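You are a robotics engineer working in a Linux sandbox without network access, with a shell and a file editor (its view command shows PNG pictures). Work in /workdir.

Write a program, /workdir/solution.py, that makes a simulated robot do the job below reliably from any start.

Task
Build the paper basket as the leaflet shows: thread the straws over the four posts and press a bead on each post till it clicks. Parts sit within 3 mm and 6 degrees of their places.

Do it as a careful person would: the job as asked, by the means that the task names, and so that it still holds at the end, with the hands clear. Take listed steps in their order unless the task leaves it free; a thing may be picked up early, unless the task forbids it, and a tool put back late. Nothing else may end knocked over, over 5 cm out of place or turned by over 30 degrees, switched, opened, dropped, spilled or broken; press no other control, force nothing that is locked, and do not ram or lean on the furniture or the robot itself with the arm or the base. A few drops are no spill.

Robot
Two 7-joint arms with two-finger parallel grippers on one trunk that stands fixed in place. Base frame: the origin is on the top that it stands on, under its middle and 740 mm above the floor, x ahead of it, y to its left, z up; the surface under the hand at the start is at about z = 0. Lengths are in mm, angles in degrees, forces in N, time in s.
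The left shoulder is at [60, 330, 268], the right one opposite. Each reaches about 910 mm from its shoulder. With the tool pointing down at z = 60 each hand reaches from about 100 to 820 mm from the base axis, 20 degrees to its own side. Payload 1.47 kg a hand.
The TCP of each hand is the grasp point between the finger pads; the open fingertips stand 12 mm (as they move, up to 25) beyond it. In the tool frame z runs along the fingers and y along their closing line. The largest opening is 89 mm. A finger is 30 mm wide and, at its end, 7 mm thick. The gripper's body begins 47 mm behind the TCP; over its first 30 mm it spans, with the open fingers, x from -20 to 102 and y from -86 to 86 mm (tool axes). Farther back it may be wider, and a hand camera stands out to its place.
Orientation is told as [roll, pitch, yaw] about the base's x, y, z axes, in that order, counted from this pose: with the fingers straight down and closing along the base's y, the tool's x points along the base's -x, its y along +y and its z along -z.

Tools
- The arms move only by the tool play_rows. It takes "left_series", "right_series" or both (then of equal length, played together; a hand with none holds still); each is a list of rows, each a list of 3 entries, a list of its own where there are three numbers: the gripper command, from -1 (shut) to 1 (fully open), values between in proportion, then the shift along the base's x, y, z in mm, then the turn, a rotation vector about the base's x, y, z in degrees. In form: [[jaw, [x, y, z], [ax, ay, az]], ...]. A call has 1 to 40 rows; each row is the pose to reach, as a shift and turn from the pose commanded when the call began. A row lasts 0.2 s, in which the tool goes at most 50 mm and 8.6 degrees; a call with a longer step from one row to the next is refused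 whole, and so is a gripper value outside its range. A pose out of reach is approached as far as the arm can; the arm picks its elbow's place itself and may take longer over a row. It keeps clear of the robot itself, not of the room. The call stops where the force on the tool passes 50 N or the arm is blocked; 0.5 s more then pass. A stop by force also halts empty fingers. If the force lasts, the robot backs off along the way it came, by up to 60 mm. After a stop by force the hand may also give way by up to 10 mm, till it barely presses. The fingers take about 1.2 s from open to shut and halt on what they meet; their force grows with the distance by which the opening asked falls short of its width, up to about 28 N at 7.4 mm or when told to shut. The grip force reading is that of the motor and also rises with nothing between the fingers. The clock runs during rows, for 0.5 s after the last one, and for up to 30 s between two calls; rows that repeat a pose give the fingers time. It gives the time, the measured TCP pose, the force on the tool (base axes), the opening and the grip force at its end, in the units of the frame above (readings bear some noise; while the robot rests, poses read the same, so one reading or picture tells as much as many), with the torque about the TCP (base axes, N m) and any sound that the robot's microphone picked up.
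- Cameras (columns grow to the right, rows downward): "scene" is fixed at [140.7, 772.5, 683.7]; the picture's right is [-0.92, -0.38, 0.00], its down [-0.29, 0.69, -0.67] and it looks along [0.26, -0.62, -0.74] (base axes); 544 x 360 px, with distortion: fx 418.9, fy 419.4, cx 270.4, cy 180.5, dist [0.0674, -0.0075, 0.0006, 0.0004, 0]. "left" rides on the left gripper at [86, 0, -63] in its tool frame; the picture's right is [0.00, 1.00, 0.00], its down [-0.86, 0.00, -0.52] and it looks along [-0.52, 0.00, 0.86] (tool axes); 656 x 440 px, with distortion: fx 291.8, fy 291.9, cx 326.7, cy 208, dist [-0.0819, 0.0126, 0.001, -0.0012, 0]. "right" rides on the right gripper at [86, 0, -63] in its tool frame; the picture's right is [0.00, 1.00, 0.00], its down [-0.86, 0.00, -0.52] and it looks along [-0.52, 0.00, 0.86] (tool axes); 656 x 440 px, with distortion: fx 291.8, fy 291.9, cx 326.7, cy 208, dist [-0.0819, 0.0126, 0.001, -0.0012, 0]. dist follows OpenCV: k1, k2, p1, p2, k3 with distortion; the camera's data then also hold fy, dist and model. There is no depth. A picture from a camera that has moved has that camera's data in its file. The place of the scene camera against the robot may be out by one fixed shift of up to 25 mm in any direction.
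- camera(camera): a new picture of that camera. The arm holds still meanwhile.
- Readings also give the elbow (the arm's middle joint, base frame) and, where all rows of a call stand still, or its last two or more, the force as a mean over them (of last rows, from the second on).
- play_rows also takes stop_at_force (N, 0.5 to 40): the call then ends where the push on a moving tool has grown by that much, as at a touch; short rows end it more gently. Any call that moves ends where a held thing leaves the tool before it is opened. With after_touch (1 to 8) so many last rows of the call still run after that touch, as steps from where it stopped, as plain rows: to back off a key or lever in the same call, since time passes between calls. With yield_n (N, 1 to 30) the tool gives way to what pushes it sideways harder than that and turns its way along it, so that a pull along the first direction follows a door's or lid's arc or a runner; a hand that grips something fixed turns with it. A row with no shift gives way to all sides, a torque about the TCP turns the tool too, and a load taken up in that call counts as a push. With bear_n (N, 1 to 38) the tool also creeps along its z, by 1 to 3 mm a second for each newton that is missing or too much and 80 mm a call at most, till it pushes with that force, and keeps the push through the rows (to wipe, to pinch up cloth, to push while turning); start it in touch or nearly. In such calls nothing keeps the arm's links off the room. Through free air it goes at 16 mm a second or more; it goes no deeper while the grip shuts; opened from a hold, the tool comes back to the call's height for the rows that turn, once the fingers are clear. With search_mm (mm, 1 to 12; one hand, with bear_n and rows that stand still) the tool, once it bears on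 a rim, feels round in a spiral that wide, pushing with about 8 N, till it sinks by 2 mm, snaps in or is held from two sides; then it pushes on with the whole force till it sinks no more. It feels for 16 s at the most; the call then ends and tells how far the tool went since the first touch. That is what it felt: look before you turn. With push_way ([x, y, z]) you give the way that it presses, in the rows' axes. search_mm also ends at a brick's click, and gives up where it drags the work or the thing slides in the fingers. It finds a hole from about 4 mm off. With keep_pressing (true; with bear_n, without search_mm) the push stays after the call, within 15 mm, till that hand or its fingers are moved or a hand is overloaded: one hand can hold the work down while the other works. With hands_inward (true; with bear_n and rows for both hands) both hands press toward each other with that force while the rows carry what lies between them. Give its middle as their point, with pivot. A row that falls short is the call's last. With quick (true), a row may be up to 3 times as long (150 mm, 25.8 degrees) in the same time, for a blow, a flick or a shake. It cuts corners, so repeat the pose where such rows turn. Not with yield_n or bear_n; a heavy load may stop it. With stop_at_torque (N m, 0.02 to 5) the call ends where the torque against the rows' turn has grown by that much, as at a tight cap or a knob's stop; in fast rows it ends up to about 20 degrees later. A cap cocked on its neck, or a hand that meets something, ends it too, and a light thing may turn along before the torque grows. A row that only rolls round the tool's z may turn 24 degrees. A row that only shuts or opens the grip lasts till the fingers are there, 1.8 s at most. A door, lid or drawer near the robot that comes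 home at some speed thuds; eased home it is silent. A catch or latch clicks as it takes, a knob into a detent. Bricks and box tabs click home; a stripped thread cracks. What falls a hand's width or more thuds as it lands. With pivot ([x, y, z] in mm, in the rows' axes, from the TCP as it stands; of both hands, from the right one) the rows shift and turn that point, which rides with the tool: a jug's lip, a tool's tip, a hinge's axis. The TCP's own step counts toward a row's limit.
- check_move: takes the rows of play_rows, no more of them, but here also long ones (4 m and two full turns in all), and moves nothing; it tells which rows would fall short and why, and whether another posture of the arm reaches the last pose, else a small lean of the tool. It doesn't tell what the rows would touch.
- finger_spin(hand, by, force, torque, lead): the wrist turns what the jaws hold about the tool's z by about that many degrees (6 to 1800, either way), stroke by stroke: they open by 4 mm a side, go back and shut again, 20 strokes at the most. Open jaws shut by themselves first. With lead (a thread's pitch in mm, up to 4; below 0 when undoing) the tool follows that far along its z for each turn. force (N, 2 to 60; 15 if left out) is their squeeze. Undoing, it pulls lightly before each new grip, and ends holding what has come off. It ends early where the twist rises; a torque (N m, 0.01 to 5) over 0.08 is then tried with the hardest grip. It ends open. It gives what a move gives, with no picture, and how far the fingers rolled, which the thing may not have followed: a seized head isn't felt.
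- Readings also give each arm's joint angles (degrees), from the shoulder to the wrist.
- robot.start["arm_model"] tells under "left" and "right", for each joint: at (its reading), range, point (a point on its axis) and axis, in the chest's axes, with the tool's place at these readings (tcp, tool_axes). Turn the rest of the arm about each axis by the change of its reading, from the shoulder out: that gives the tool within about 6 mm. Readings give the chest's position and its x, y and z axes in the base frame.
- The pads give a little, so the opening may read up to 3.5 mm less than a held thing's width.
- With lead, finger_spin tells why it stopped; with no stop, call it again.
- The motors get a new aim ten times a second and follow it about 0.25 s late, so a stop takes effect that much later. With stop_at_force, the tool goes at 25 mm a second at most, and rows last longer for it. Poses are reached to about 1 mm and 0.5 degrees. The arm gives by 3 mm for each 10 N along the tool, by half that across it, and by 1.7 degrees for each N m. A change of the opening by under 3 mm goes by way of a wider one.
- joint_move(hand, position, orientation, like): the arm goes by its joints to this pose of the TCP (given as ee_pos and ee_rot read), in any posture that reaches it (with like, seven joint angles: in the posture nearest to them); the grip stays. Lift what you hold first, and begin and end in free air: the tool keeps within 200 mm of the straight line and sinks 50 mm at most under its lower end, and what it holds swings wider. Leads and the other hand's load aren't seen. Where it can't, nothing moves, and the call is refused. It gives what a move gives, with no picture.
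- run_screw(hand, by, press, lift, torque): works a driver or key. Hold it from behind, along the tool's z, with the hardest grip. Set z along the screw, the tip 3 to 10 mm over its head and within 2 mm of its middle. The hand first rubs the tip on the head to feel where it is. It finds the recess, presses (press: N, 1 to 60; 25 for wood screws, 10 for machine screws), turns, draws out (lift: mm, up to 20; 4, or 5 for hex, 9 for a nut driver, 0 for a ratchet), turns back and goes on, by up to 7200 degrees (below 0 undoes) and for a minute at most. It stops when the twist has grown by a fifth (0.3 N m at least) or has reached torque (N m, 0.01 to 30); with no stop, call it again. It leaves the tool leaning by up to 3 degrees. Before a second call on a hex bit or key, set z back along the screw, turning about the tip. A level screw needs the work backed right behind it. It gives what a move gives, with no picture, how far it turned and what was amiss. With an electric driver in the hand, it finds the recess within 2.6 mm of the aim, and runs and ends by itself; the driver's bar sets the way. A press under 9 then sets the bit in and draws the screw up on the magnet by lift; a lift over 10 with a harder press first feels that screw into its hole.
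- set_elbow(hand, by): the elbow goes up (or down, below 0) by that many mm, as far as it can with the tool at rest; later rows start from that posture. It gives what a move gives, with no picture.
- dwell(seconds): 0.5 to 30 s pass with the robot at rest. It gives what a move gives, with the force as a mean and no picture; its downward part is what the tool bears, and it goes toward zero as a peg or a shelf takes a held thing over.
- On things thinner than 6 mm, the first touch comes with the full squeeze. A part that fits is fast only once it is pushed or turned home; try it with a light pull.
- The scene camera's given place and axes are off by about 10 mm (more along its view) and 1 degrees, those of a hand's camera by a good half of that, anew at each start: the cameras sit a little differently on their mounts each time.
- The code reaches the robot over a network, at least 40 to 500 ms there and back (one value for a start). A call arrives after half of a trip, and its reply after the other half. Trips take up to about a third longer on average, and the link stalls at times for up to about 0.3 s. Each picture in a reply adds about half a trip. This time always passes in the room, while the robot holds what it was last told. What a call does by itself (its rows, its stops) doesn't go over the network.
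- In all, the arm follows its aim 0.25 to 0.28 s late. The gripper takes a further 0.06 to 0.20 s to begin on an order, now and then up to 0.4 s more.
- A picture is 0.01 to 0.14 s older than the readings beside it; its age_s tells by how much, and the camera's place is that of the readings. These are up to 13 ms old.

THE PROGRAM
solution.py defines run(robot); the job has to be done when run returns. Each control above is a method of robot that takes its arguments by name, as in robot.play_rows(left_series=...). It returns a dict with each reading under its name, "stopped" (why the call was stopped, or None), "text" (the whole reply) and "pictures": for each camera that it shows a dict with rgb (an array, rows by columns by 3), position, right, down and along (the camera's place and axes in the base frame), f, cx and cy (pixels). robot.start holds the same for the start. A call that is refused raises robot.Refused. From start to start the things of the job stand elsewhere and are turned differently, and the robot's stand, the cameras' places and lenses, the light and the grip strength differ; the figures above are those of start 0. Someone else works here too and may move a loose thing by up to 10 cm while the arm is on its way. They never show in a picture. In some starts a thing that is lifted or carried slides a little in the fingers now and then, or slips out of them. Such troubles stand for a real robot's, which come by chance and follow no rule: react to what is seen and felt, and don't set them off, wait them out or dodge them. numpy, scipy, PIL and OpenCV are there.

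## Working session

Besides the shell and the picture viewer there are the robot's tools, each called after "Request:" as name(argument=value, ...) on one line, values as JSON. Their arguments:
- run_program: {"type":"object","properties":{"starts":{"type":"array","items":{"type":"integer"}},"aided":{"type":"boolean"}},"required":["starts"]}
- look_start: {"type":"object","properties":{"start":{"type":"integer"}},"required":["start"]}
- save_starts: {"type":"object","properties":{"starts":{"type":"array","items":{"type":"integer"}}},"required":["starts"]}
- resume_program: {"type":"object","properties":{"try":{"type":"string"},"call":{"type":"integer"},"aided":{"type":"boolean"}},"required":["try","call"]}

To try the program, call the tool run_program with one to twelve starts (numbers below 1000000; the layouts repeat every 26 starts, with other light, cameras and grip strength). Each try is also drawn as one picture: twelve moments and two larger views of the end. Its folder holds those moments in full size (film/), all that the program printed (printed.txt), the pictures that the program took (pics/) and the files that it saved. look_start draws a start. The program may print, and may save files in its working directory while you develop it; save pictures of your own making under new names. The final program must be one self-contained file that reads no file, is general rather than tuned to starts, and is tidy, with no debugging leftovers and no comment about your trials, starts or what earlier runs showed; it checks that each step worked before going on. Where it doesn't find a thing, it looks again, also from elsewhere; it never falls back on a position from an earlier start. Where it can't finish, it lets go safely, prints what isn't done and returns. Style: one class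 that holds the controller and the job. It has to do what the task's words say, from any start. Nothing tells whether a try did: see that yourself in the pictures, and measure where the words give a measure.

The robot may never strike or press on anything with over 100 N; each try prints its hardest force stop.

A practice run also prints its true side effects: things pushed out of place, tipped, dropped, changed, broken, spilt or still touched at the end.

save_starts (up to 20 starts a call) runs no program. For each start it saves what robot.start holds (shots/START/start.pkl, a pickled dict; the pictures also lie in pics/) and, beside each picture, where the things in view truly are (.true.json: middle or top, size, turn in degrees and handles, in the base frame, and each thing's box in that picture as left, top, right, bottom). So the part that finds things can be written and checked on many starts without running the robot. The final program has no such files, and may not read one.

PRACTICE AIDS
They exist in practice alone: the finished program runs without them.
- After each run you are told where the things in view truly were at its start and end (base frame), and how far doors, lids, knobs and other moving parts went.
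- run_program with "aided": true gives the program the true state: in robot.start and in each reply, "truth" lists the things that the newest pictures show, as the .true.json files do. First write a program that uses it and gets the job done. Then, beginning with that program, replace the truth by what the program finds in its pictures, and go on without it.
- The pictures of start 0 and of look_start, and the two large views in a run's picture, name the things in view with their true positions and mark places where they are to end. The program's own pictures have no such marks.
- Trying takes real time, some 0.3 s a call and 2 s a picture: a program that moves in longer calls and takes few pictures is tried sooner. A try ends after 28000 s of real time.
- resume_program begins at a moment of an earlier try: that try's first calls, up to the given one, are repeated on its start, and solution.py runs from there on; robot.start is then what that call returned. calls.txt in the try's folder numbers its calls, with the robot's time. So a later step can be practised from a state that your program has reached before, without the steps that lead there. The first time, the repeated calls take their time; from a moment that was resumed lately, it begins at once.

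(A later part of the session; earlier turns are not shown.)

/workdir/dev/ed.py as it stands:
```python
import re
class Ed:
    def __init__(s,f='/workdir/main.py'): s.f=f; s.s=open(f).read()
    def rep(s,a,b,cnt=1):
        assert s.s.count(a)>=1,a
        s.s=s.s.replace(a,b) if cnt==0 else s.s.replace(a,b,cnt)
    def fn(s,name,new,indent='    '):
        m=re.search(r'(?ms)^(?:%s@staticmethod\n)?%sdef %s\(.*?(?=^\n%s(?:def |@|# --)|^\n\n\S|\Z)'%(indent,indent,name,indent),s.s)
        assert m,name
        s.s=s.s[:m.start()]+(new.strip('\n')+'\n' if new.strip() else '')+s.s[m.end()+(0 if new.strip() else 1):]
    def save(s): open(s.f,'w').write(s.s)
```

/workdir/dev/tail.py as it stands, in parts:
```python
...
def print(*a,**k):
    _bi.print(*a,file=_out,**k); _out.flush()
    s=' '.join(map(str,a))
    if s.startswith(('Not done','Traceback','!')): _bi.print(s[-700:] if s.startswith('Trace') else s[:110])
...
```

Request:
run_program(starts=[56,57,58,59,60,61,62,63,64,65,66,67], aided=false)

```text
start 56: the program ran to its end; ended at 481 s after 248 calls; force stops 0; side effects: none; picture: runs/029_start56/film.png
truly, at the start (base frame, mm): basket base middle [317.0, 217.0, 38.0], turned -90.0 degrees; blue straw middle [334.0, 55.0, 6.0], turned -91.0 degrees; blue straw middle [172.0, 359.0, 6.0], turned -84.0 degrees; black straw middle [349.0, 422.0, 6.0], turned -91.0 degrees; black straw middle [122.0, 199.0, 6.0], turned -99.0 degrees; purple straw middle [268.0, 383.0, 6.0], turned -81.0 degrees; purple straw middle [415.0, 75.0, 6.0], turned -89.0 degrees; black straw middle [215.0, 59.0, 6.0], turned -76.0 degrees; black straw middle [317.0, 411.0, 6.0], turned -89.0 degrees; teal straw middle [412.0, 382.0, 6.0],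 turned -95.0 degrees; teal straw middle [381.0, 20.0, 6.0], turned -93.0 degrees; wooden bead middle [169.0, 230.0, 8.0], turned 12.0 degrees; wooden bead middle [185.0, 174.0, 8.0], turned 27.0 degrees; wooden bead middle [290.0, 120.0, 8.0], turned 0.0 degrees; wooden bead middle [275.0, 77.0, 8.0], turned 5.0 degrees; bearing block middle [473.0, -85.0, 14.0], turned -83.0 degrees
truly, at the end (base frame, mm): basket base middle [319.0, 216.0, 38.0], turned -90.0 degrees; blue straw middle [368.0, 216.0, 14.0], turned -90.0 degrees; blue straw middle [269.0, 215.0, 14.0], turned -90.0 degrees; black straw middle [319.0, 265.0, 47.0], turned 0.0 degrees; black straw middle [319.0, 166.0, 47.0], turned 0.0 degrees; purple straw middle [269.0, 215.0, 36.0], turned -90.0 degrees; purple straw middle [370.0, 215.0, 36.0], turned -90.0 degrees; black straw middle [319.0, 166.0, 25.0], turned 0.0 degrees; black straw middle [319.0, 266.0, 25.0], turned 0.0 degrees; teal straw middle [368.0, 216.0, 58.0], turned -90.0 degrees; teal straw middle [269.0, 216.0, 58.0], turned -90.0 degrees; wooden bead middle [269.0, 166.0, 71.0], turned 28.0 degrees; wooden bead middle [269.0, 266.0, 71.0], turned -18.0 degrees; wooden bead middle [369.0, 166.0, 71.0], turned 149.0 degrees; wooden bead middle [369.0, 266.0, 71.0], turned -161.0 degrees; leaflet middle [581.0, 258.0, 133.0], turned -103.0 degrees

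start 57: the program ran to its end; ended at 560 s after 274 calls; force stops 0; side effects: none; picture: runs/029_start57/film.png
truly, at the start (base frame, mm): basket base middle [311.0, 236.0, 38.0], turned -90.0 degrees; blue straw middle [330.0, 68.0, 6.0], turned -88.0 degrees; blue straw middle [270.0, 400.0, 6.0], turned -80.0 degrees; black straw middle [358.0, 419.0, 6.0], turned -90.0 degrees; black straw middle [124.0, 164.0, 6.0], turned -96.0 degrees; purple straw middle [148.0, 384.0, 6.0], turned -97.0 degrees; purple straw middle [426.0, 125.0, 6.0], turned -74.0 degrees; black straw middle [264.0, 41.0, 6.0], turned -70.0 degrees; black straw middle [311.0, 446.0, 6.0], turned -91.0 degrees; teal straw middle [420.0, 359.0, 6.0], turned -106.0 degrees; teal straw middle [378.0, 50.0, 6.0], turned -93.0 degrees; wooden bead middle [197.0, 325.0, 8.0], turned -12.0 degrees; wooden bead middle [204.0, 257.0, 8.0], turned 18.0 degrees; wooden bead middle [186.0, 182.0, 8.0], turned -23.0 degrees; wooden bead middle [199.0, 144.0, 8.0], turned 6.0 degrees; leaflet middle [617.0, 171.0, 133.0], turned -94.0 degrees
truly, at the end (base frame, mm): basket base middle [314.0, 237.0, 38.0], turned -89.0 degrees; blue straw middle [364.0, 238.0, 14.0], turned -89.0 degrees; blue straw middle [263.0, 237.0, 14.0], turned -89.0 degrees; black straw middle [314.0, 287.0, 25.0], turned 1.0 degrees; black straw middle [314.0, 187.0, 47.0], turned 1.0 degrees; purple straw middle [264.0, 236.0, 36.0], turned -89.0 degrees; purple straw middle [364.0, 237.0, 36.0], turned -89.0 degrees; black straw middle [315.0, 187.0, 25.0], turned 1.0 degrees; black straw middle [314.0, 286.0, 47.0], turned -179.0 degrees; teal straw middle [364.0, 237.0, 58.0], turned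 -89.0 degrees; teal straw middle [264.0, 236.0, 58.0], turned -89.0 degrees; wooden bead middle [264.0, 186.0, 71.0], turned -164.0 degrees; wooden bead middle [263.0, 286.0, 71.0], turned -145.0 degrees; wooden bead middle [363.0, 288.0, 71.0], turned -179.0 degrees; wooden bead middle [364.0, 188.0, 71.0], turned 84.0 degrees; drive roller middle [272.0, -120.0, 21.0], turned 180.0 degrees

start 58: the program ran to its end; ended at 552 s after 290 calls; force stops 0; side effects: none; picture: runs/029_start58/film.png
truly, at the start (base frame, mm): basket base middle [352.0, 238.0, 38.0], turned -96.0 degrees; blue straw middle [326.0, 68.0, 6.0], turned -95.0 degrees; blue straw middle [273.0, 406.0, 6.0], turned -96.0 degrees; black straw middle [365.0, 450.0, 6.0], turned -84.0 degrees; black straw middle [138.0, 168.0, 6.0], turned -120.0 degrees; purple straw middle [177.0, 385.0, 6.0], turned -88.0 degrees; purple straw middle [414.0, 71.0, 6.0], turned -96.0 degrees; black straw middle [274.0, 47.0, 6.0], turned -105.0 degrees; black straw middle [312.0, 453.0, 6.0], turned -91.0 degrees; teal straw middle [475.0, 399.0, 6.0], turned -89.0 degrees; teal straw middle [364.0, 61.0, 6.0], turned -90.0 degrees; wooden bead middle [160.0, 261.0, 8.0], turned 12.0 degrees; wooden bead middle [234.0, 333.0, 8.0], turned -4.0 degrees; wooden bead middle [232.0, 251.0, 8.0], turned -18.0 degrees; wooden bead middle [241.0, 158.0, 8.0], turned -20.0 degrees; bearing block middle [408.0, -90.0, 14.0], turned -96.0 degrees
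truly, at the end (base frame, mm): basket base middle [356.0, 237.0, 38.0], turned -96.0 degrees; blue straw middle [406.0, 232.0, 14.0], turned -96.0 degrees; blue straw middle [306.0, 242.0, 14.0], turned -96.0 degrees; black straw middle [362.0, 286.0, 25.0], turned -6.0 degrees; black straw middle [350.0, 187.0, 47.0], turned -6.0 degrees; purple straw middle [307.0, 242.0, 36.0], turned -96.0 degrees; purple straw middle [406.0, 231.0, 36.0], turned -96.0 degrees; black straw middle [350.0, 187.0, 25.0], turned -6.0 degrees; black straw middle [361.0, 286.0, 47.0], turned -6.0 degrees; teal straw middle [306.0, 242.0, 58.0], turned -96.0 degrees; teal straw middle [405.0, 231.0, 58.0], turned -96.0 degrees; wooden bead middle [301.0, 193.0, 71.0], turned -96.0 degrees; wooden bead middle [312.0, 292.0, 71.0], turned 9.0 degrees; wooden bead middle [411.0, 281.0, 71.0], turned 172.0 degrees; wooden bead middle [400.0, 182.0, 71.0], turned 144.0 degrees; leaflet middle [602.0, 199.0, 133.0], turned -91.0 degrees

start 59: the program ran to its end; ended at 505 s after 251 calls; force stops 0; side effects: none; picture: runs/029_start59/film.png
truly, at the start (base frame, mm): basket base middle [361.0, 247.0, 38.0], turned -81.0 degrees; blue straw middle [327.0, 56.0, 6.0], turned -84.0 degrees; blue straw middle [275.0, 466.0, 6.0], turned -83.0 degrees; black straw middle [371.0, 445.0, 6.0], turned -96.0 degrees; black straw middle [107.0, 172.0, 6.0], turned -120.0 degrees; purple straw middle [155.0, 386.0, 6.0], turned -79.0 degrees; purple straw middle [438.0, 82.0, 6.0], turned -117.0 degrees; black straw middle [255.0, 91.0, 6.0], turned -89.0 degrees; black straw middle [333.0, 448.0, 6.0], turned -90.0 degrees; teal straw middle [428.0, 416.0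, 6.0], turned -85.0 degrees; teal straw middle [369.0, 79.0, 6.0], turned -83.0 degrees; wooden bead middle [311.0, 357.0, 8.0], turned 2.0 degrees; wooden bead middle [175.0, 271.0, 8.0], turned 23.0 degrees; wooden bead middle [252.0, 245.0, 8.0], turned -9.0 degrees; wooden bead middle [188.0, 167.0, 8.0], turned 2.0 degrees; bearing block middle [408.0, -90.0, 14.0], turned -96.0 degrees
truly, at the end (base frame, mm): basket base middle [365.0, 242.0, 38.0], turned -79.0 degrees; blue straw middle [415.0, 251.0, 14.0], turned -79.0 degrees; blue straw middle [317.0, 232.0, 14.0], turned -80.0 degrees; black straw middle [357.0, 291.0, 25.0], turned 10.0 degrees; black straw middle [374.0, 193.0, 47.0], turned 11.0 degrees; purple straw middle [317.0, 232.0, 36.0], turned -79.0 degrees; purple straw middle [414.0, 250.0, 36.0], turned -79.0 degrees; black straw middle [375.0, 192.0, 25.0], turned 11.0 degrees; black straw middle [357.0, 291.0, 47.0], turned 11.0 degrees; teal straw middle [415.0, 251.0, 58.0], turned -79.0 degrees; teal straw middle [316.0, 233.0, 58.0], turned -79.0 degrees; wooden bead middle [424.0, 202.0, 71.0], turned 78.0 degrees; wooden bead middle [325.0, 183.0, 71.0], turned 22.0 degrees; wooden bead middle [405.0, 300.0, 71.0], turned -97.0 degrees; wooden bead middle [307.0, 282.0, 71.0], turned 20.0 degrees; leaflet middle [596.0, 211.0, 133.0], turned -91.0 degrees

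start 60: the program ran to its end; ended at 554 s after 293 calls; force stops 0; side effects: none; picture: runs/029_start60/film.png
truly, at the start (base frame, mm): basket base middle [342.0, 235.0, 38.0], turned -97.0 degrees; blue straw middle [308.0, 68.0, 6.0], turned -85.0 degrees; blue straw middle [273.0, 399.0, 6.0], turned -84.0 degrees; black straw middle [370.0, 389.0, 6.0], turned -86.0 degrees; black straw middle [127.0, 182.0, 6.0], turned -113.0 degrees; purple straw middle [201.0, 454.0, 6.0], turned -74.0 degrees; purple straw middle [448.0, 151.0, 6.0], turned -98.0 degrees; black straw middle [242.0, 66.0, 6.0], turned -85.0 degrees; black straw middle [318.0, 432.0, 6.0], turned -90.0 degrees; teal straw middle [480.0, 427.0, 6.0], turned -82.0 degrees; teal straw middle [355.0, 54.0, 6.0], turned -100.0 degrees; wooden bead middle [222.0, 352.0, 8.0], turned 23.0 degrees; wooden bead middle [213.0, 283.0, 8.0], turned -7.0 degrees; wooden bead middle [185.0, 192.0, 8.0], turned -32.0 degrees; wooden bead middle [227.0, 238.0, 8.0], turned 11.0 degrees; bearing block middle [408.0, -90.0, 14.0], turned -96.0 degrees
truly, at the end (base frame, mm): basket base middle [344.0, 234.0, 38.0], turned -97.0 degrees; blue straw middle [393.0, 228.0, 14.0], turned -97.0 degrees; blue straw middle [295.0, 240.0, 14.0], turned -97.0 degrees; black straw middle [350.0, 283.0, 25.0], turned -6.0 degrees; black straw middle [338.0, 184.0, 47.0], turned -7.0 degrees; purple straw middle [295.0, 240.0, 36.0], turned -97.0 degrees; purple straw middle [394.0, 228.0, 36.0], turned -97.0 degrees; black straw middle [338.0, 185.0, 25.0], turned -7.0 degrees; black straw middle [350.0, 283.0, 47.0], turned 173.0 degrees; teal straw middle [294.0, 240.0, 58.0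], turned -97.0 degrees; teal straw middle [393.0, 228.0, 58.0], turned -97.0 degrees; wooden bead middle [300.0, 290.0, 71.0], turned 38.0 degrees; wooden bead middle [288.0, 191.0, 71.0], turned -7.0 degrees; wooden bead middle [399.0, 278.0, 71.0], turned 172.0 degrees; wooden bead middle [388.0, 179.0, 71.0], turned 28.0 degrees; leaflet middle [619.0, 333.0, 133.0], turned -93.0 degrees

start 61: the program ran to its end; ended at 585 s after 251 calls; force stops 0; side effects: none; picture: runs/029_start61/film.png
truly, at the start (base frame, mm): basket base middle [345.0, 242.0, 38.0], turned -100.0 degrees; blue straw middle [319.0, 68.0, 6.0], turned -98.0 degrees; blue straw middle [166.0, 337.0, 6.0], turned -112.0 degrees; black straw middle [362.0, 423.0, 6.0], turned -78.0 degrees; purple straw middle [269.0, 463.0, 6.0], turned -104.0 degrees; purple straw middle [427.0, 27.0, 6.0], turned -87.0 degrees; black straw middle [269.0, 40.0, 6.0], turned -92.0 degrees; black straw middle [317.0, 411.0, 6.0], turned -89.0 degrees; teal straw middle [411.0, 455.0, 6.0], turned -96.0 degrees; teal straw middle [362.0, 73.0, 6.0], turned -88.0 degrees; wooden bead middle [280.0, 357.0, 8.0], turned -15.0 degrees; wooden bead middle [225.0, 252.0, 8.0], turned -13.0 degrees; wooden bead middle [181.0, 184.0, 8.0], turned 6.0 degrees; wooden bead middle [221.0, 145.0, 8.0], turned 0.0 degrees; leaflet middle [583.0, 175.0, 133.0], turned -81.0 degrees; bearing block middle [408.0, -90.0, 14.0], turned -96.0 degrees
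truly, at the end (base frame, mm): basket base middle [346.0, 241.0, 38.0], turned -100.0 degrees; blue straw middle [395.0, 232.0, 14.0], turned -100.0 degrees; blue straw middle [297.0, 249.0, 14.0], turned -100.0 degrees; black straw middle [354.0, 290.0, 47.0], turned 170.0 degrees; black straw middle [338.0, 191.0, 47.0], turned -10.0 degrees; purple straw middle [297.0, 248.0, 36.0], turned -99.0 degrees; purple straw middle [395.0, 232.0, 36.0], turned -99.0 degrees; black straw middle [338.0, 191.0, 25.0], turned -10.0 degrees; black straw middle [354.0, 289.0, 25.0], turned -9.0 degrees; teal straw middle [297.0, 248.0, 58.0], turned -99.0 degrees; teal straw middle [395.0, 232.0, 58.0], turned -100.0 degrees; wooden bead middle [404.0, 282.0, 71.0], turned 172.0 degrees; wooden bead middle [305.0, 298.0, 71.0], turned 180.0 degrees; wooden bead middle [288.0, 200.0, 71.0], turned -100.0 degrees; wooden bead middle [387.0, 183.0, 71.0], turned 179.0 degrees; leaflet middle [583.0, 175.0, 133.0], turned -81.0 degrees

start 62: the program ran to its end; ended at 561 s after 267 calls; force stops 0; side effects: none; picture: runs/029_start62/film.png
truly, at the start (base frame, mm): basket base middle [363.0, 254.0, 38.0], turned -93.0 degrees; blue straw middle [325.0, 100.0, 6.0], turned -95.0 degrees; blue straw middle [268.0, 420.0, 6.0], turned -80.0 degrees; black straw middle [364.0, 428.0, 6.0], turned -84.0 degrees; black straw middle [117.0, 112.0, 6.0], turned -59.0 degrees; purple straw middle [206.0, 459.0, 6.0], turned -105.0 degrees; purple straw middle [407.0, 77.0, 6.0], turned -90.0 degrees; black straw middle [267.0, 101.0, 6.0], turned -96.0 degrees; black straw middle [319.0, 406.0, 6.0], turned -96.0 degrees; teal straw middle [438.0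, 456.0, 6.0], turned -98.0 degrees; teal straw middle [370.0, 52.0, 6.0], turned -93.0 degrees; wooden bead middle [181.0, 290.0, 8.0], turned 20.0 degrees; wooden bead middle [248.0, 322.0, 8.0], turned -15.0 degrees; wooden bead middle [197.0, 254.0, 8.0], turned -5.0 degrees; wooden bead middle [252.0, 268.0, 8.0], turned 13.0 degrees; leaflet middle [598.0, 195.0, 133.0], turned -96.0 degrees
truly, at the end (base frame, mm): basket base middle [367.0, 256.0, 38.0], turned -92.0 degrees; blue straw middle [417.0, 255.0, 14.0], turned -92.0 degrees; blue straw middle [318.0, 257.0, 14.0], turned -92.0 degrees; black straw middle [369.0, 306.0, 47.0], turned 179.0 degrees; black straw middle [365.0, 207.0, 47.0], turned -2.0 degrees; purple straw middle [318.0, 258.0, 36.0], turned -92.0 degrees; purple straw middle [417.0, 255.0, 36.0], turned -92.0 degrees; black straw middle [366.0, 206.0, 25.0], turned -2.0 degrees; black straw middle [369.0, 306.0, 25.0], turned 178.0 degrees; teal straw middle [317.0, 258.0, 58.0], turned -91.0 degrees; teal straw middle [417.0, 255.0, 58.0], turned -92.0 degrees; wooden bead middle [316.0, 207.0, 71.0], turned -115.0 degrees; wooden bead middle [418.0, 304.0, 71.0], turned -14.0 degrees; wooden bead middle [318.0, 307.0, 71.0], turned 176.0 degrees; wooden bead middle [416.0, 205.0, 71.0], turned 118.0 degrees; leaflet middle [598.0, 195.0, 133.0], turned -96.0 degrees

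start 63: the program ran to its end; ended at 548 s after 280 calls; force stops 0; side effects: none; picture: runs/029_start63/film.png
truly, at the start (base frame, mm): basket base middle [338.0, 235.0, 38.0], turned -70.0 degrees; blue straw middle [318.0, 62.0, 6.0], turned -97.0 degrees; blue straw middle [267.0, 405.0, 6.0], turned -89.0 degrees; black straw middle [351.0, 433.0, 6.0], turned -88.0 degrees; black straw middle [173.0, 38.0, 6.0], turned -115.0 degrees; purple straw middle [181.0, 436.0, 6.0], turned -55.0 degrees; purple straw middle [399.0, 47.0, 6.0], turned -90.0 degrees; black straw middle [251.0, 46.0, 6.0], turned -85.0 degrees; black straw middle [317.0, 411.0, 6.0], turned -89.0 degrees; teal straw middle [413.0, 415.0, 6.0], turned -81.0 degrees; teal straw middle [365.0, 39.0, 6.0], turned -91.0 degrees; wooden bead middle [160.0, 276.0, 8.0], turned 20.0 degrees; wooden bead middle [227.0, 330.0, 8.0], turned 13.0 degrees; wooden bead middle [226.0, 260.0, 8.0], turned -21.0 degrees; wooden bead middle [152.0, 234.0, 8.0], turned 23.0 degrees; bearing block middle [408.0, -90.0, 14.0], turned -96.0 degrees
truly, at the end (base frame, mm): basket base middle [335.0, 237.0, 38.0], turned -70.0 degrees; blue straw middle [383.0, 254.0, 14.0], turned 110.0 degrees; blue straw middle [289.0, 220.0, 14.0], turned -70.0 degrees; black straw middle [318.0, 283.0, 47.0], turned 20.0 degrees; black straw middle [352.0, 190.0, 47.0], turned 19.0 degrees; purple straw middle [289.0, 219.0, 36.0], turned -70.0 degrees; purple straw middle [382.0, 253.0, 36.0], turned -70.0 degrees; black straw middle [353.0, 190.0, 25.0], turned 20.0 degrees; black straw middle [318.0, 284.0, 25.0], turned 20.0 degrees; teal straw middle [382.0, 254.0, 58.0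], turned 110.0 degrees; teal straw middle [288.0, 220.0, 58.0], turned -70.0 degrees; wooden bead middle [305.0, 173.0, 71.0], turned 20.0 degrees; wooden bead middle [365.0, 301.0, 71.0], turned 64.0 degrees; wooden bead middle [399.0, 207.0, 71.0], turned 21.0 degrees; wooden bead middle [271.0, 267.0, 71.0], turned -126.0 degrees; leaflet middle [576.0, 219.0, 133.0], turned -81.0 degrees

start 64: the program ran to its end; ended at 650 s after 313 calls; force stops 0; side effects: none; picture: runs/029_start64/film.png
truly, at the start (base frame, mm): basket base middle [315.0, 253.0, 38.0], turned -93.0 degrees; blue straw middle [324.0, 94.0, 6.0], turned -87.0 degrees; blue straw middle [183.0, 400.0, 6.0], turned -94.0 degrees; black straw middle [365.0, 430.0, 6.0], turned -99.0 degrees; black straw middle [145.0, 180.0, 6.0], turned -98.0 degrees; purple straw middle [254.0, 476.0, 6.0], turned -113.0 degrees; purple straw middle [429.0, 53.0, 6.0], turned -84.0 degrees; black straw middle [201.0, 60.0, 6.0], turned -95.0 degrees; black straw middle [322.0, 431.0, 6.0], turned -94.0 degrees; teal straw middle [435.0, 395.0, 6.0], turned -81.0 degrees; teal straw middle [384.0, 48.0, 6.0], turned -97.0 degrees; wooden bead middle [255.0, 389.0, 8.0], turned 8.0 degrees; wooden bead middle [185.0, 310.0, 8.0], turned 2.0 degrees; wooden bead middle [190.0, 205.0, 8.0], turned 24.0 degrees; wooden bead middle [275.0, 98.0, 8.0], turned 22.0 degrees; bearing block middle [473.0, -85.0, 14.0], turned -83.0 degrees
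truly, at the end (base frame, mm): basket base middle [318.0, 249.0, 38.0], turned -93.0 degrees; blue straw middle [367.0, 246.0, 14.0], turned -93.0 degrees; blue straw middle [268.0, 252.0, 14.0], turned -93.0 degrees; black straw middle [320.0, 300.0, 47.0], turned 177.0 degrees; black straw middle [315.0, 199.0, 47.0], turned -3.0 degrees; purple straw middle [268.0, 252.0, 36.0], turned -94.0 degrees; purple straw middle [367.0, 247.0, 36.0], turned -93.0 degrees; black straw middle [314.0, 200.0, 25.0], turned -3.0 degrees; black straw middle [320.0, 299.0, 25.0], turned 177.0 degrees; teal straw middle [367.0, 247.0, 58.0], turned -93.0 degrees; teal straw middle [268.0, 252.0, 58.0], turned -94.0 degrees; wooden bead middle [370.0, 296.0, 71.0], turned -136.0 degrees; wooden bead middle [265.0, 202.0, 71.0], turned -2.0 degrees; wooden bead middle [271.0, 302.0, 71.0], turned -139.0 degrees; wooden bead middle [365.0, 196.0, 71.0], turned 43.0 degrees; leaflet middle [574.0, 221.0, 133.0], turned -88.0 degrees

start 65: the program ran to its end; ended at 544 s after 277 calls; force stops 0; side effects: none; picture: runs/029_start65/film.png
truly, at the start (base frame, mm): basket base middle [353.0, 243.0, 38.0], turned -84.0 degrees; blue straw middle [324.0, 75.0, 6.0], turned -90.0 degrees; blue straw middle [167.0, 385.0, 6.0], turned -87.0 degrees; black straw middle [456.0, 339.0, 6.0], turned -94.0 degrees; black straw middle [152.0, 117.0, 6.0], turned -72.0 degrees; purple straw middle [218.0, 414.0, 6.0], turned -77.0 degrees; purple straw middle [465.0, 119.0, 6.0], turned -91.0 degrees; black straw middle [249.0, 38.0, 6.0], turned -52.0 degrees; black straw middle [359.0, 431.0, 6.0], turned -98.0 degrees; teal straw middle [409.0, 430.0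, 6.0], turned -90.0 degrees; teal straw middle [385.0, 46.0, 6.0], turned -60.0 degrees; wooden bead middle [278.0, 389.0, 8.0], turned 25.0 degrees; wooden bead middle [190.0, 259.0, 8.0], turned 12.0 degrees; wooden bead middle [235.0, 226.0, 8.0], turned 29.0 degrees; wooden bead middle [253.0, 150.0, 8.0], turned 23.0 degrees; bearing block middle [408.0, -90.0, 14.0], turned -96.0 degrees
truly, at the end (base frame, mm): basket base middle [357.0, 243.0, 38.0], turned -85.0 degrees; blue straw middle [407.0, 247.0, 14.0], turned -85.0 degrees; blue straw middle [307.0, 238.0, 14.0], turned -85.0 degrees; black straw middle [353.0, 292.0, 25.0], turned 5.0 degrees; black straw middle [362.0, 193.0, 47.0], turned 5.0 degrees; purple straw middle [308.0, 238.0, 36.0], turned -85.0 degrees; purple straw middle [408.0, 247.0, 36.0], turned -85.0 degrees; black straw middle [362.0, 193.0, 25.0], turned 5.0 degrees; black straw middle [352.0, 292.0, 47.0], turned -175.0 degrees; teal straw middle [407.0, 247.0, 58.0], turned -84.0 degrees; teal straw middle [308.0, 238.0, 58.0], turned -85.0 degrees; wooden bead middle [402.0, 297.0, 71.0], turned -154.0 degrees; wooden bead middle [312.0, 188.0, 71.0], turned 26.0 degrees; wooden bead middle [303.0, 288.0, 71.0], turned 29.0 degrees; wooden bead middle [411.0, 197.0, 71.0], turned -158.0 degrees; leaflet middle [587.0, 183.0, 133.0], turned -89.0 degrees

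start 66: the program ran to its end; ended at 503 s after 246 calls; force stops 0; side effects: none; picture: runs/029_start66/film.png
truly, at the start (base frame, mm): basket base middle [361.0, 253.0, 38.0], turned -84.0 degrees; blue straw middle [315.0, 71.0, 6.0], turned -99.0 degrees; blue straw middle [270.0, 436.0, 6.0], turned -82.0 degrees; black straw middle [351.0, 437.0, 6.0], turned -87.0 degrees; black straw middle [130.0, 115.0, 6.0], turned -95.0 degrees; purple straw middle [180.0, 308.0, 6.0], turned -96.0 degrees; purple straw middle [408.0, 77.0, 6.0], turned -78.0 degrees; black straw middle [178.0, 95.0, 6.0], turned -86.0 degrees; black straw middle [317.0, 411.0, 6.0], turned -89.0 degrees; teal straw middle [419.0, 416.0, 6.0], turned -92.0 degrees; teal straw middle [364.0, 61.0, 6.0], turned -90.0 degrees; wooden bead middle [257.0, 312.0, 8.0], turned -4.0 degrees; wooden bead middle [246.0, 251.0, 8.0], turned -15.0 degrees; wooden bead middle [268.0, 151.0, 8.0], turned 3.0 degrees; wooden bead middle [228.0, 122.0, 8.0], turned -27.0 degrees; bearing block middle [473.0, -85.0, 14.0], turned -83.0 degrees
truly, at the end (base frame, mm): basket base middle [366.0, 253.0, 38.0], turned -83.0 degrees; blue straw middle [415.0, 259.0, 14.0], turned -83.0 degrees; blue straw middle [317.0, 247.0, 14.0], turned -83.0 degrees; black straw middle [373.0, 203.0, 25.0], turned -173.0 degrees; black straw middle [372.0, 203.0, 47.0], turned 7.0 degrees; purple straw middle [317.0, 247.0, 36.0], turned -83.0 degrees; purple straw middle [416.0, 259.0, 36.0], turned -83.0 degrees; black straw middle [361.0, 302.0, 47.0], turned 7.0 degrees; black straw middle [360.0, 302.0, 25.0], turned -174.0 degrees; teal straw middle [416.0, 259.0, 58.0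], turned -83.0 degrees; teal straw middle [317.0, 247.0, 58.0], turned -83.0 degrees; wooden bead middle [311.0, 297.0, 71.0], turned -110.0 degrees; wooden bead middle [322.0, 197.0, 71.0], turned 95.0 degrees; wooden bead middle [422.0, 209.0, 71.0], turned 16.0 degrees; wooden bead middle [410.0, 308.0, 71.0], turned -172.0 degrees; leaflet middle [559.0, 319.0, 133.0], turned -86.0 degrees

start 67: the program ran to its end; ended at 659 s after 315 calls; force stops 0; side effects: none; picture: runs/029_start67/film.png
truly, at the start (base frame, mm): basket base middle [351.0, 233.0, 38.0], turned -95.0 degrees; blue straw middle [305.0, 51.0, 6.0], turned -86.0 degrees; blue straw middle [261.0, 411.0, 6.0], turned -84.0 degrees; black straw middle [349.0, 417.0, 6.0], turned -91.0 degrees; black straw middle [210.0, 61.0, 6.0], turned -110.0 degrees; purple straw middle [189.0, 418.0, 6.0], turned -69.0 degrees; purple straw middle [413.0, 70.0, 6.0], turned -81.0 degrees; black straw middle [270.0, 71.0, 6.0], turned -88.0 degrees; black straw middle [300.0, 413.0, 6.0], turned -91.0 degrees; teal straw middle [389.0, 385.0, 6.0], turned -87.0 degrees; teal straw middle [364.0, 58.0, 6.0], turned -88.0 degrees; wooden bead middle [171.0, 201.0, 8.0], turned -21.0 degrees; wooden bead middle [242.0, 296.0, 8.0], turned -3.0 degrees; wooden bead middle [209.0, 255.0, 8.0], turned -6.0 degrees; wooden bead middle [229.0, 203.0, 8.0], turned -12.0 degrees; bearing block middle [408.0, -90.0, 14.0], turned -96.0 degrees
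truly, at the end (base frame, mm): basket base middle [353.0, 231.0, 38.0], turned -92.0 degrees; blue straw middle [403.0, 229.0, 14.0], turned -92.0 degrees; blue straw middle [303.0, 233.0, 14.0], turned -92.0 degrees; black straw middle [355.0, 281.0, 47.0], turned -2.0 degrees; black straw middle [351.0, 181.0, 47.0], turned -2.0 degrees; purple straw middle [303.0, 233.0, 36.0], turned -92.0 degrees; purple straw middle [402.0, 230.0, 36.0], turned -92.0 degrees; black straw middle [351.0, 181.0, 25.0], turned -2.0 degrees; black straw middle [354.0, 280.0, 25.0], turned 178.0 degrees; teal straw middle [402.0, 230.0, 58.0], turned -92.0 degrees; teal straw middle [303.0, 233.0, 58.0], turned -92.0 degrees; wooden bead middle [301.0, 183.0, 71.0], turned -138.0 degrees; wooden bead middle [304.0, 283.0, 71.0], turned -137.0 degrees; wooden bead middle [404.0, 279.0, 71.0], turned 162.0 degrees; wooden bead middle [401.0, 179.0, 71.0], turned 131.0 degrees; leaflet middle [577.0, 339.0, 133.0], turned -80.0 degrees
```

```bash
cd /workdir; for d in runs/029_*; do echo "$d printed=$(wc -c < $d/printed.txt) $(ls $d | tr '\n' ' ')"; done; head -c 1500 runs/029_start64/calls.txt; echo; grep -c . runs/029_start64/calls.txt; grep -ih "left the tool\|heard\|thud\|snap" runs/029_*/calls.txt | head
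```

```text
runs/029_start56 printed=0 calls.txt film film.png pics printed.txt solution.py 
runs/029_start57 printed=0 calls.txt film film.png pics printed.txt solution.py 
runs/029_start58 printed=0 calls.txt film film.png pics printed.txt solution.py 
runs/029_start59 printed=0 calls.txt film film.png pics printed.txt solution.py 
runs/029_start60 printed=0 calls.txt film film.png pics printed.txt solution.py 
runs/029_start61 printed=0 calls.txt film film.png pics printed.txt solution.py 
runs/029_start62 printed=0 calls.txt film film.png pics printed.txt solution.py 
runs/029_start63 printed=0 calls.txt film film.png pics printed.txt solution.py 
runs/029_start64 printed=0 calls.txt film film.png pics printed.txt solution.py 
runs/029_start65 printed=0 calls.txt film film.png pics printed.txt solution.py 
runs/029_start66 printed=0 calls.txt film film.png pics printed.txt solution.py 
runs/029_start67 printed=0 calls.txt film film.png pics printed.txt solution.py 
1 3.1 s play_rows
2 6.4 s play_rows
3 6.6 s camera
4 13.3 s play_rows
5 13.5 s camera
6 17.2 s play_rows
7 17.4 s camera
8 21.1 s play_rows
9 21.3 s camera
10 23.3 s play_rows
11 23.6 s camera
12 26.6 s play_rows
13 26.8 s camera
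14 30.8 s check_move
15 36.3 s play_rows
16 36.5 s camera
17 41.8 s play_rows
18 42.9 s play_rows
19 44.4 s play_rows
20 45.5 s play_rows
21 50.7 s play_rows
22 50.9 s camera
23 54.3 s play_rows
24 54.5 s camera
25 57.7 s play_rows
26 57.9 s camera
27 61.2 s play_rows
28 61.4 s camera
29 64.6 s play_rows
30 64.8 s camera
31 68.1 s play_rows
32 68.3 s camera
33 76.4 s play_rows
34 76.6 s camera
35 80.2 s play_rows
36 80.4 s camera
37 81.3 s check_move
38 86.6 s play_rows
39 86.8 s camera
40 92.1 s play_rows
41 93.8 s play_rows
42 95.4 s play_rows
43 97.5 s play_rows
44 97.8 s camera
45 98.9 s play_rows
46 102.7 s play_rows
47 106.6 s play_rows
48 108.1 s play_rows
49 109.6 s play_rows
50 109.8 s camera
51 110.7 s check_move
52 113.6 s play_rows
53 113.8 s camera
54 119.5 s play_rows
55 121.2 s play_rows
56 122.9 s play_rows
57 123.4 s check_move
58 124.7 s play_rows
59 128.7 s play_rows
60 131.1 s play_rows
61 132.6 s play_rows
62 134.1 s play_rows
63 134.3 s camera
64 135.1 s check_move
65 141.1 s play_rows
66 141.2 s camera
67 146.4 s play_rows
68 148.1 s play_rows
69 149.9 s play_rows
70 152.2 s play_rows
71 152.4 s camera
72 153.6 s play_rows
73 157.8 s play_rows
74 161.7 s play_rows
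75 163.2 s play_rows
76 164.7 s play_rows
77 164.9 s camera
78 1
313
```

View /workdir/runs/029_start67/film.png

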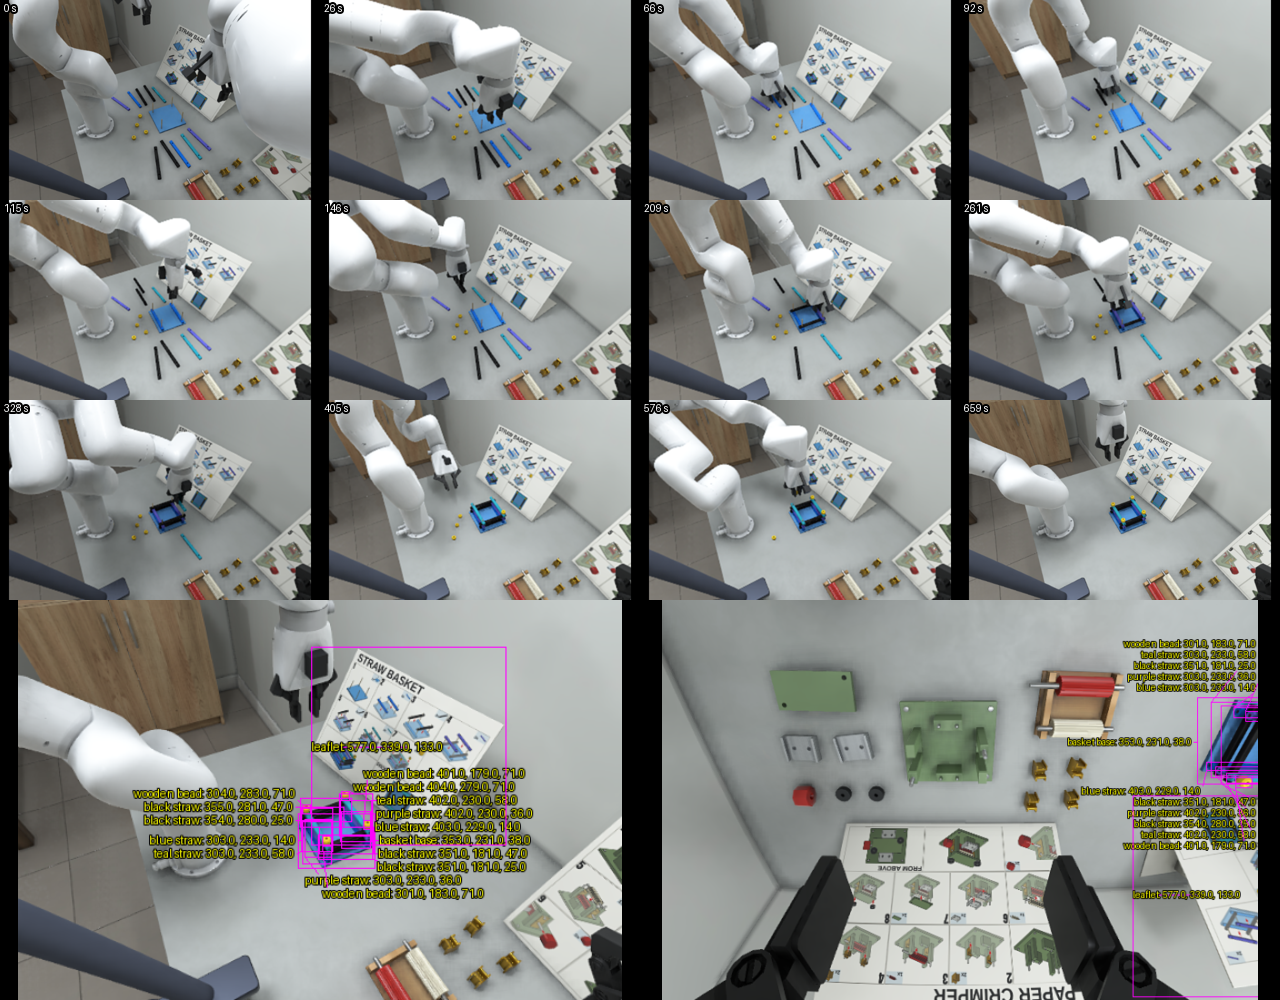

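```bash
cd /workdir/dev; python3 - <<'EOF'
from ed import Ed
e=Ed()
e.rep('''            except (Trouble, self.robot.Refused) as trouble:
                mishap = trouble
''','''            except (Trouble, self.robot.Refused) as trouble:
                print(f"Part {len(self.placed) + 1}, {step.kind}: {trouble}.")
                mishap = trouble
''')
e.save()
EOF
cd ..; cp main.py solution.py; python3 -c "import solution"; md5sum solution.py
```

```text
71c4c1c77a96f356f7282939da6b3a44  solution.py
```

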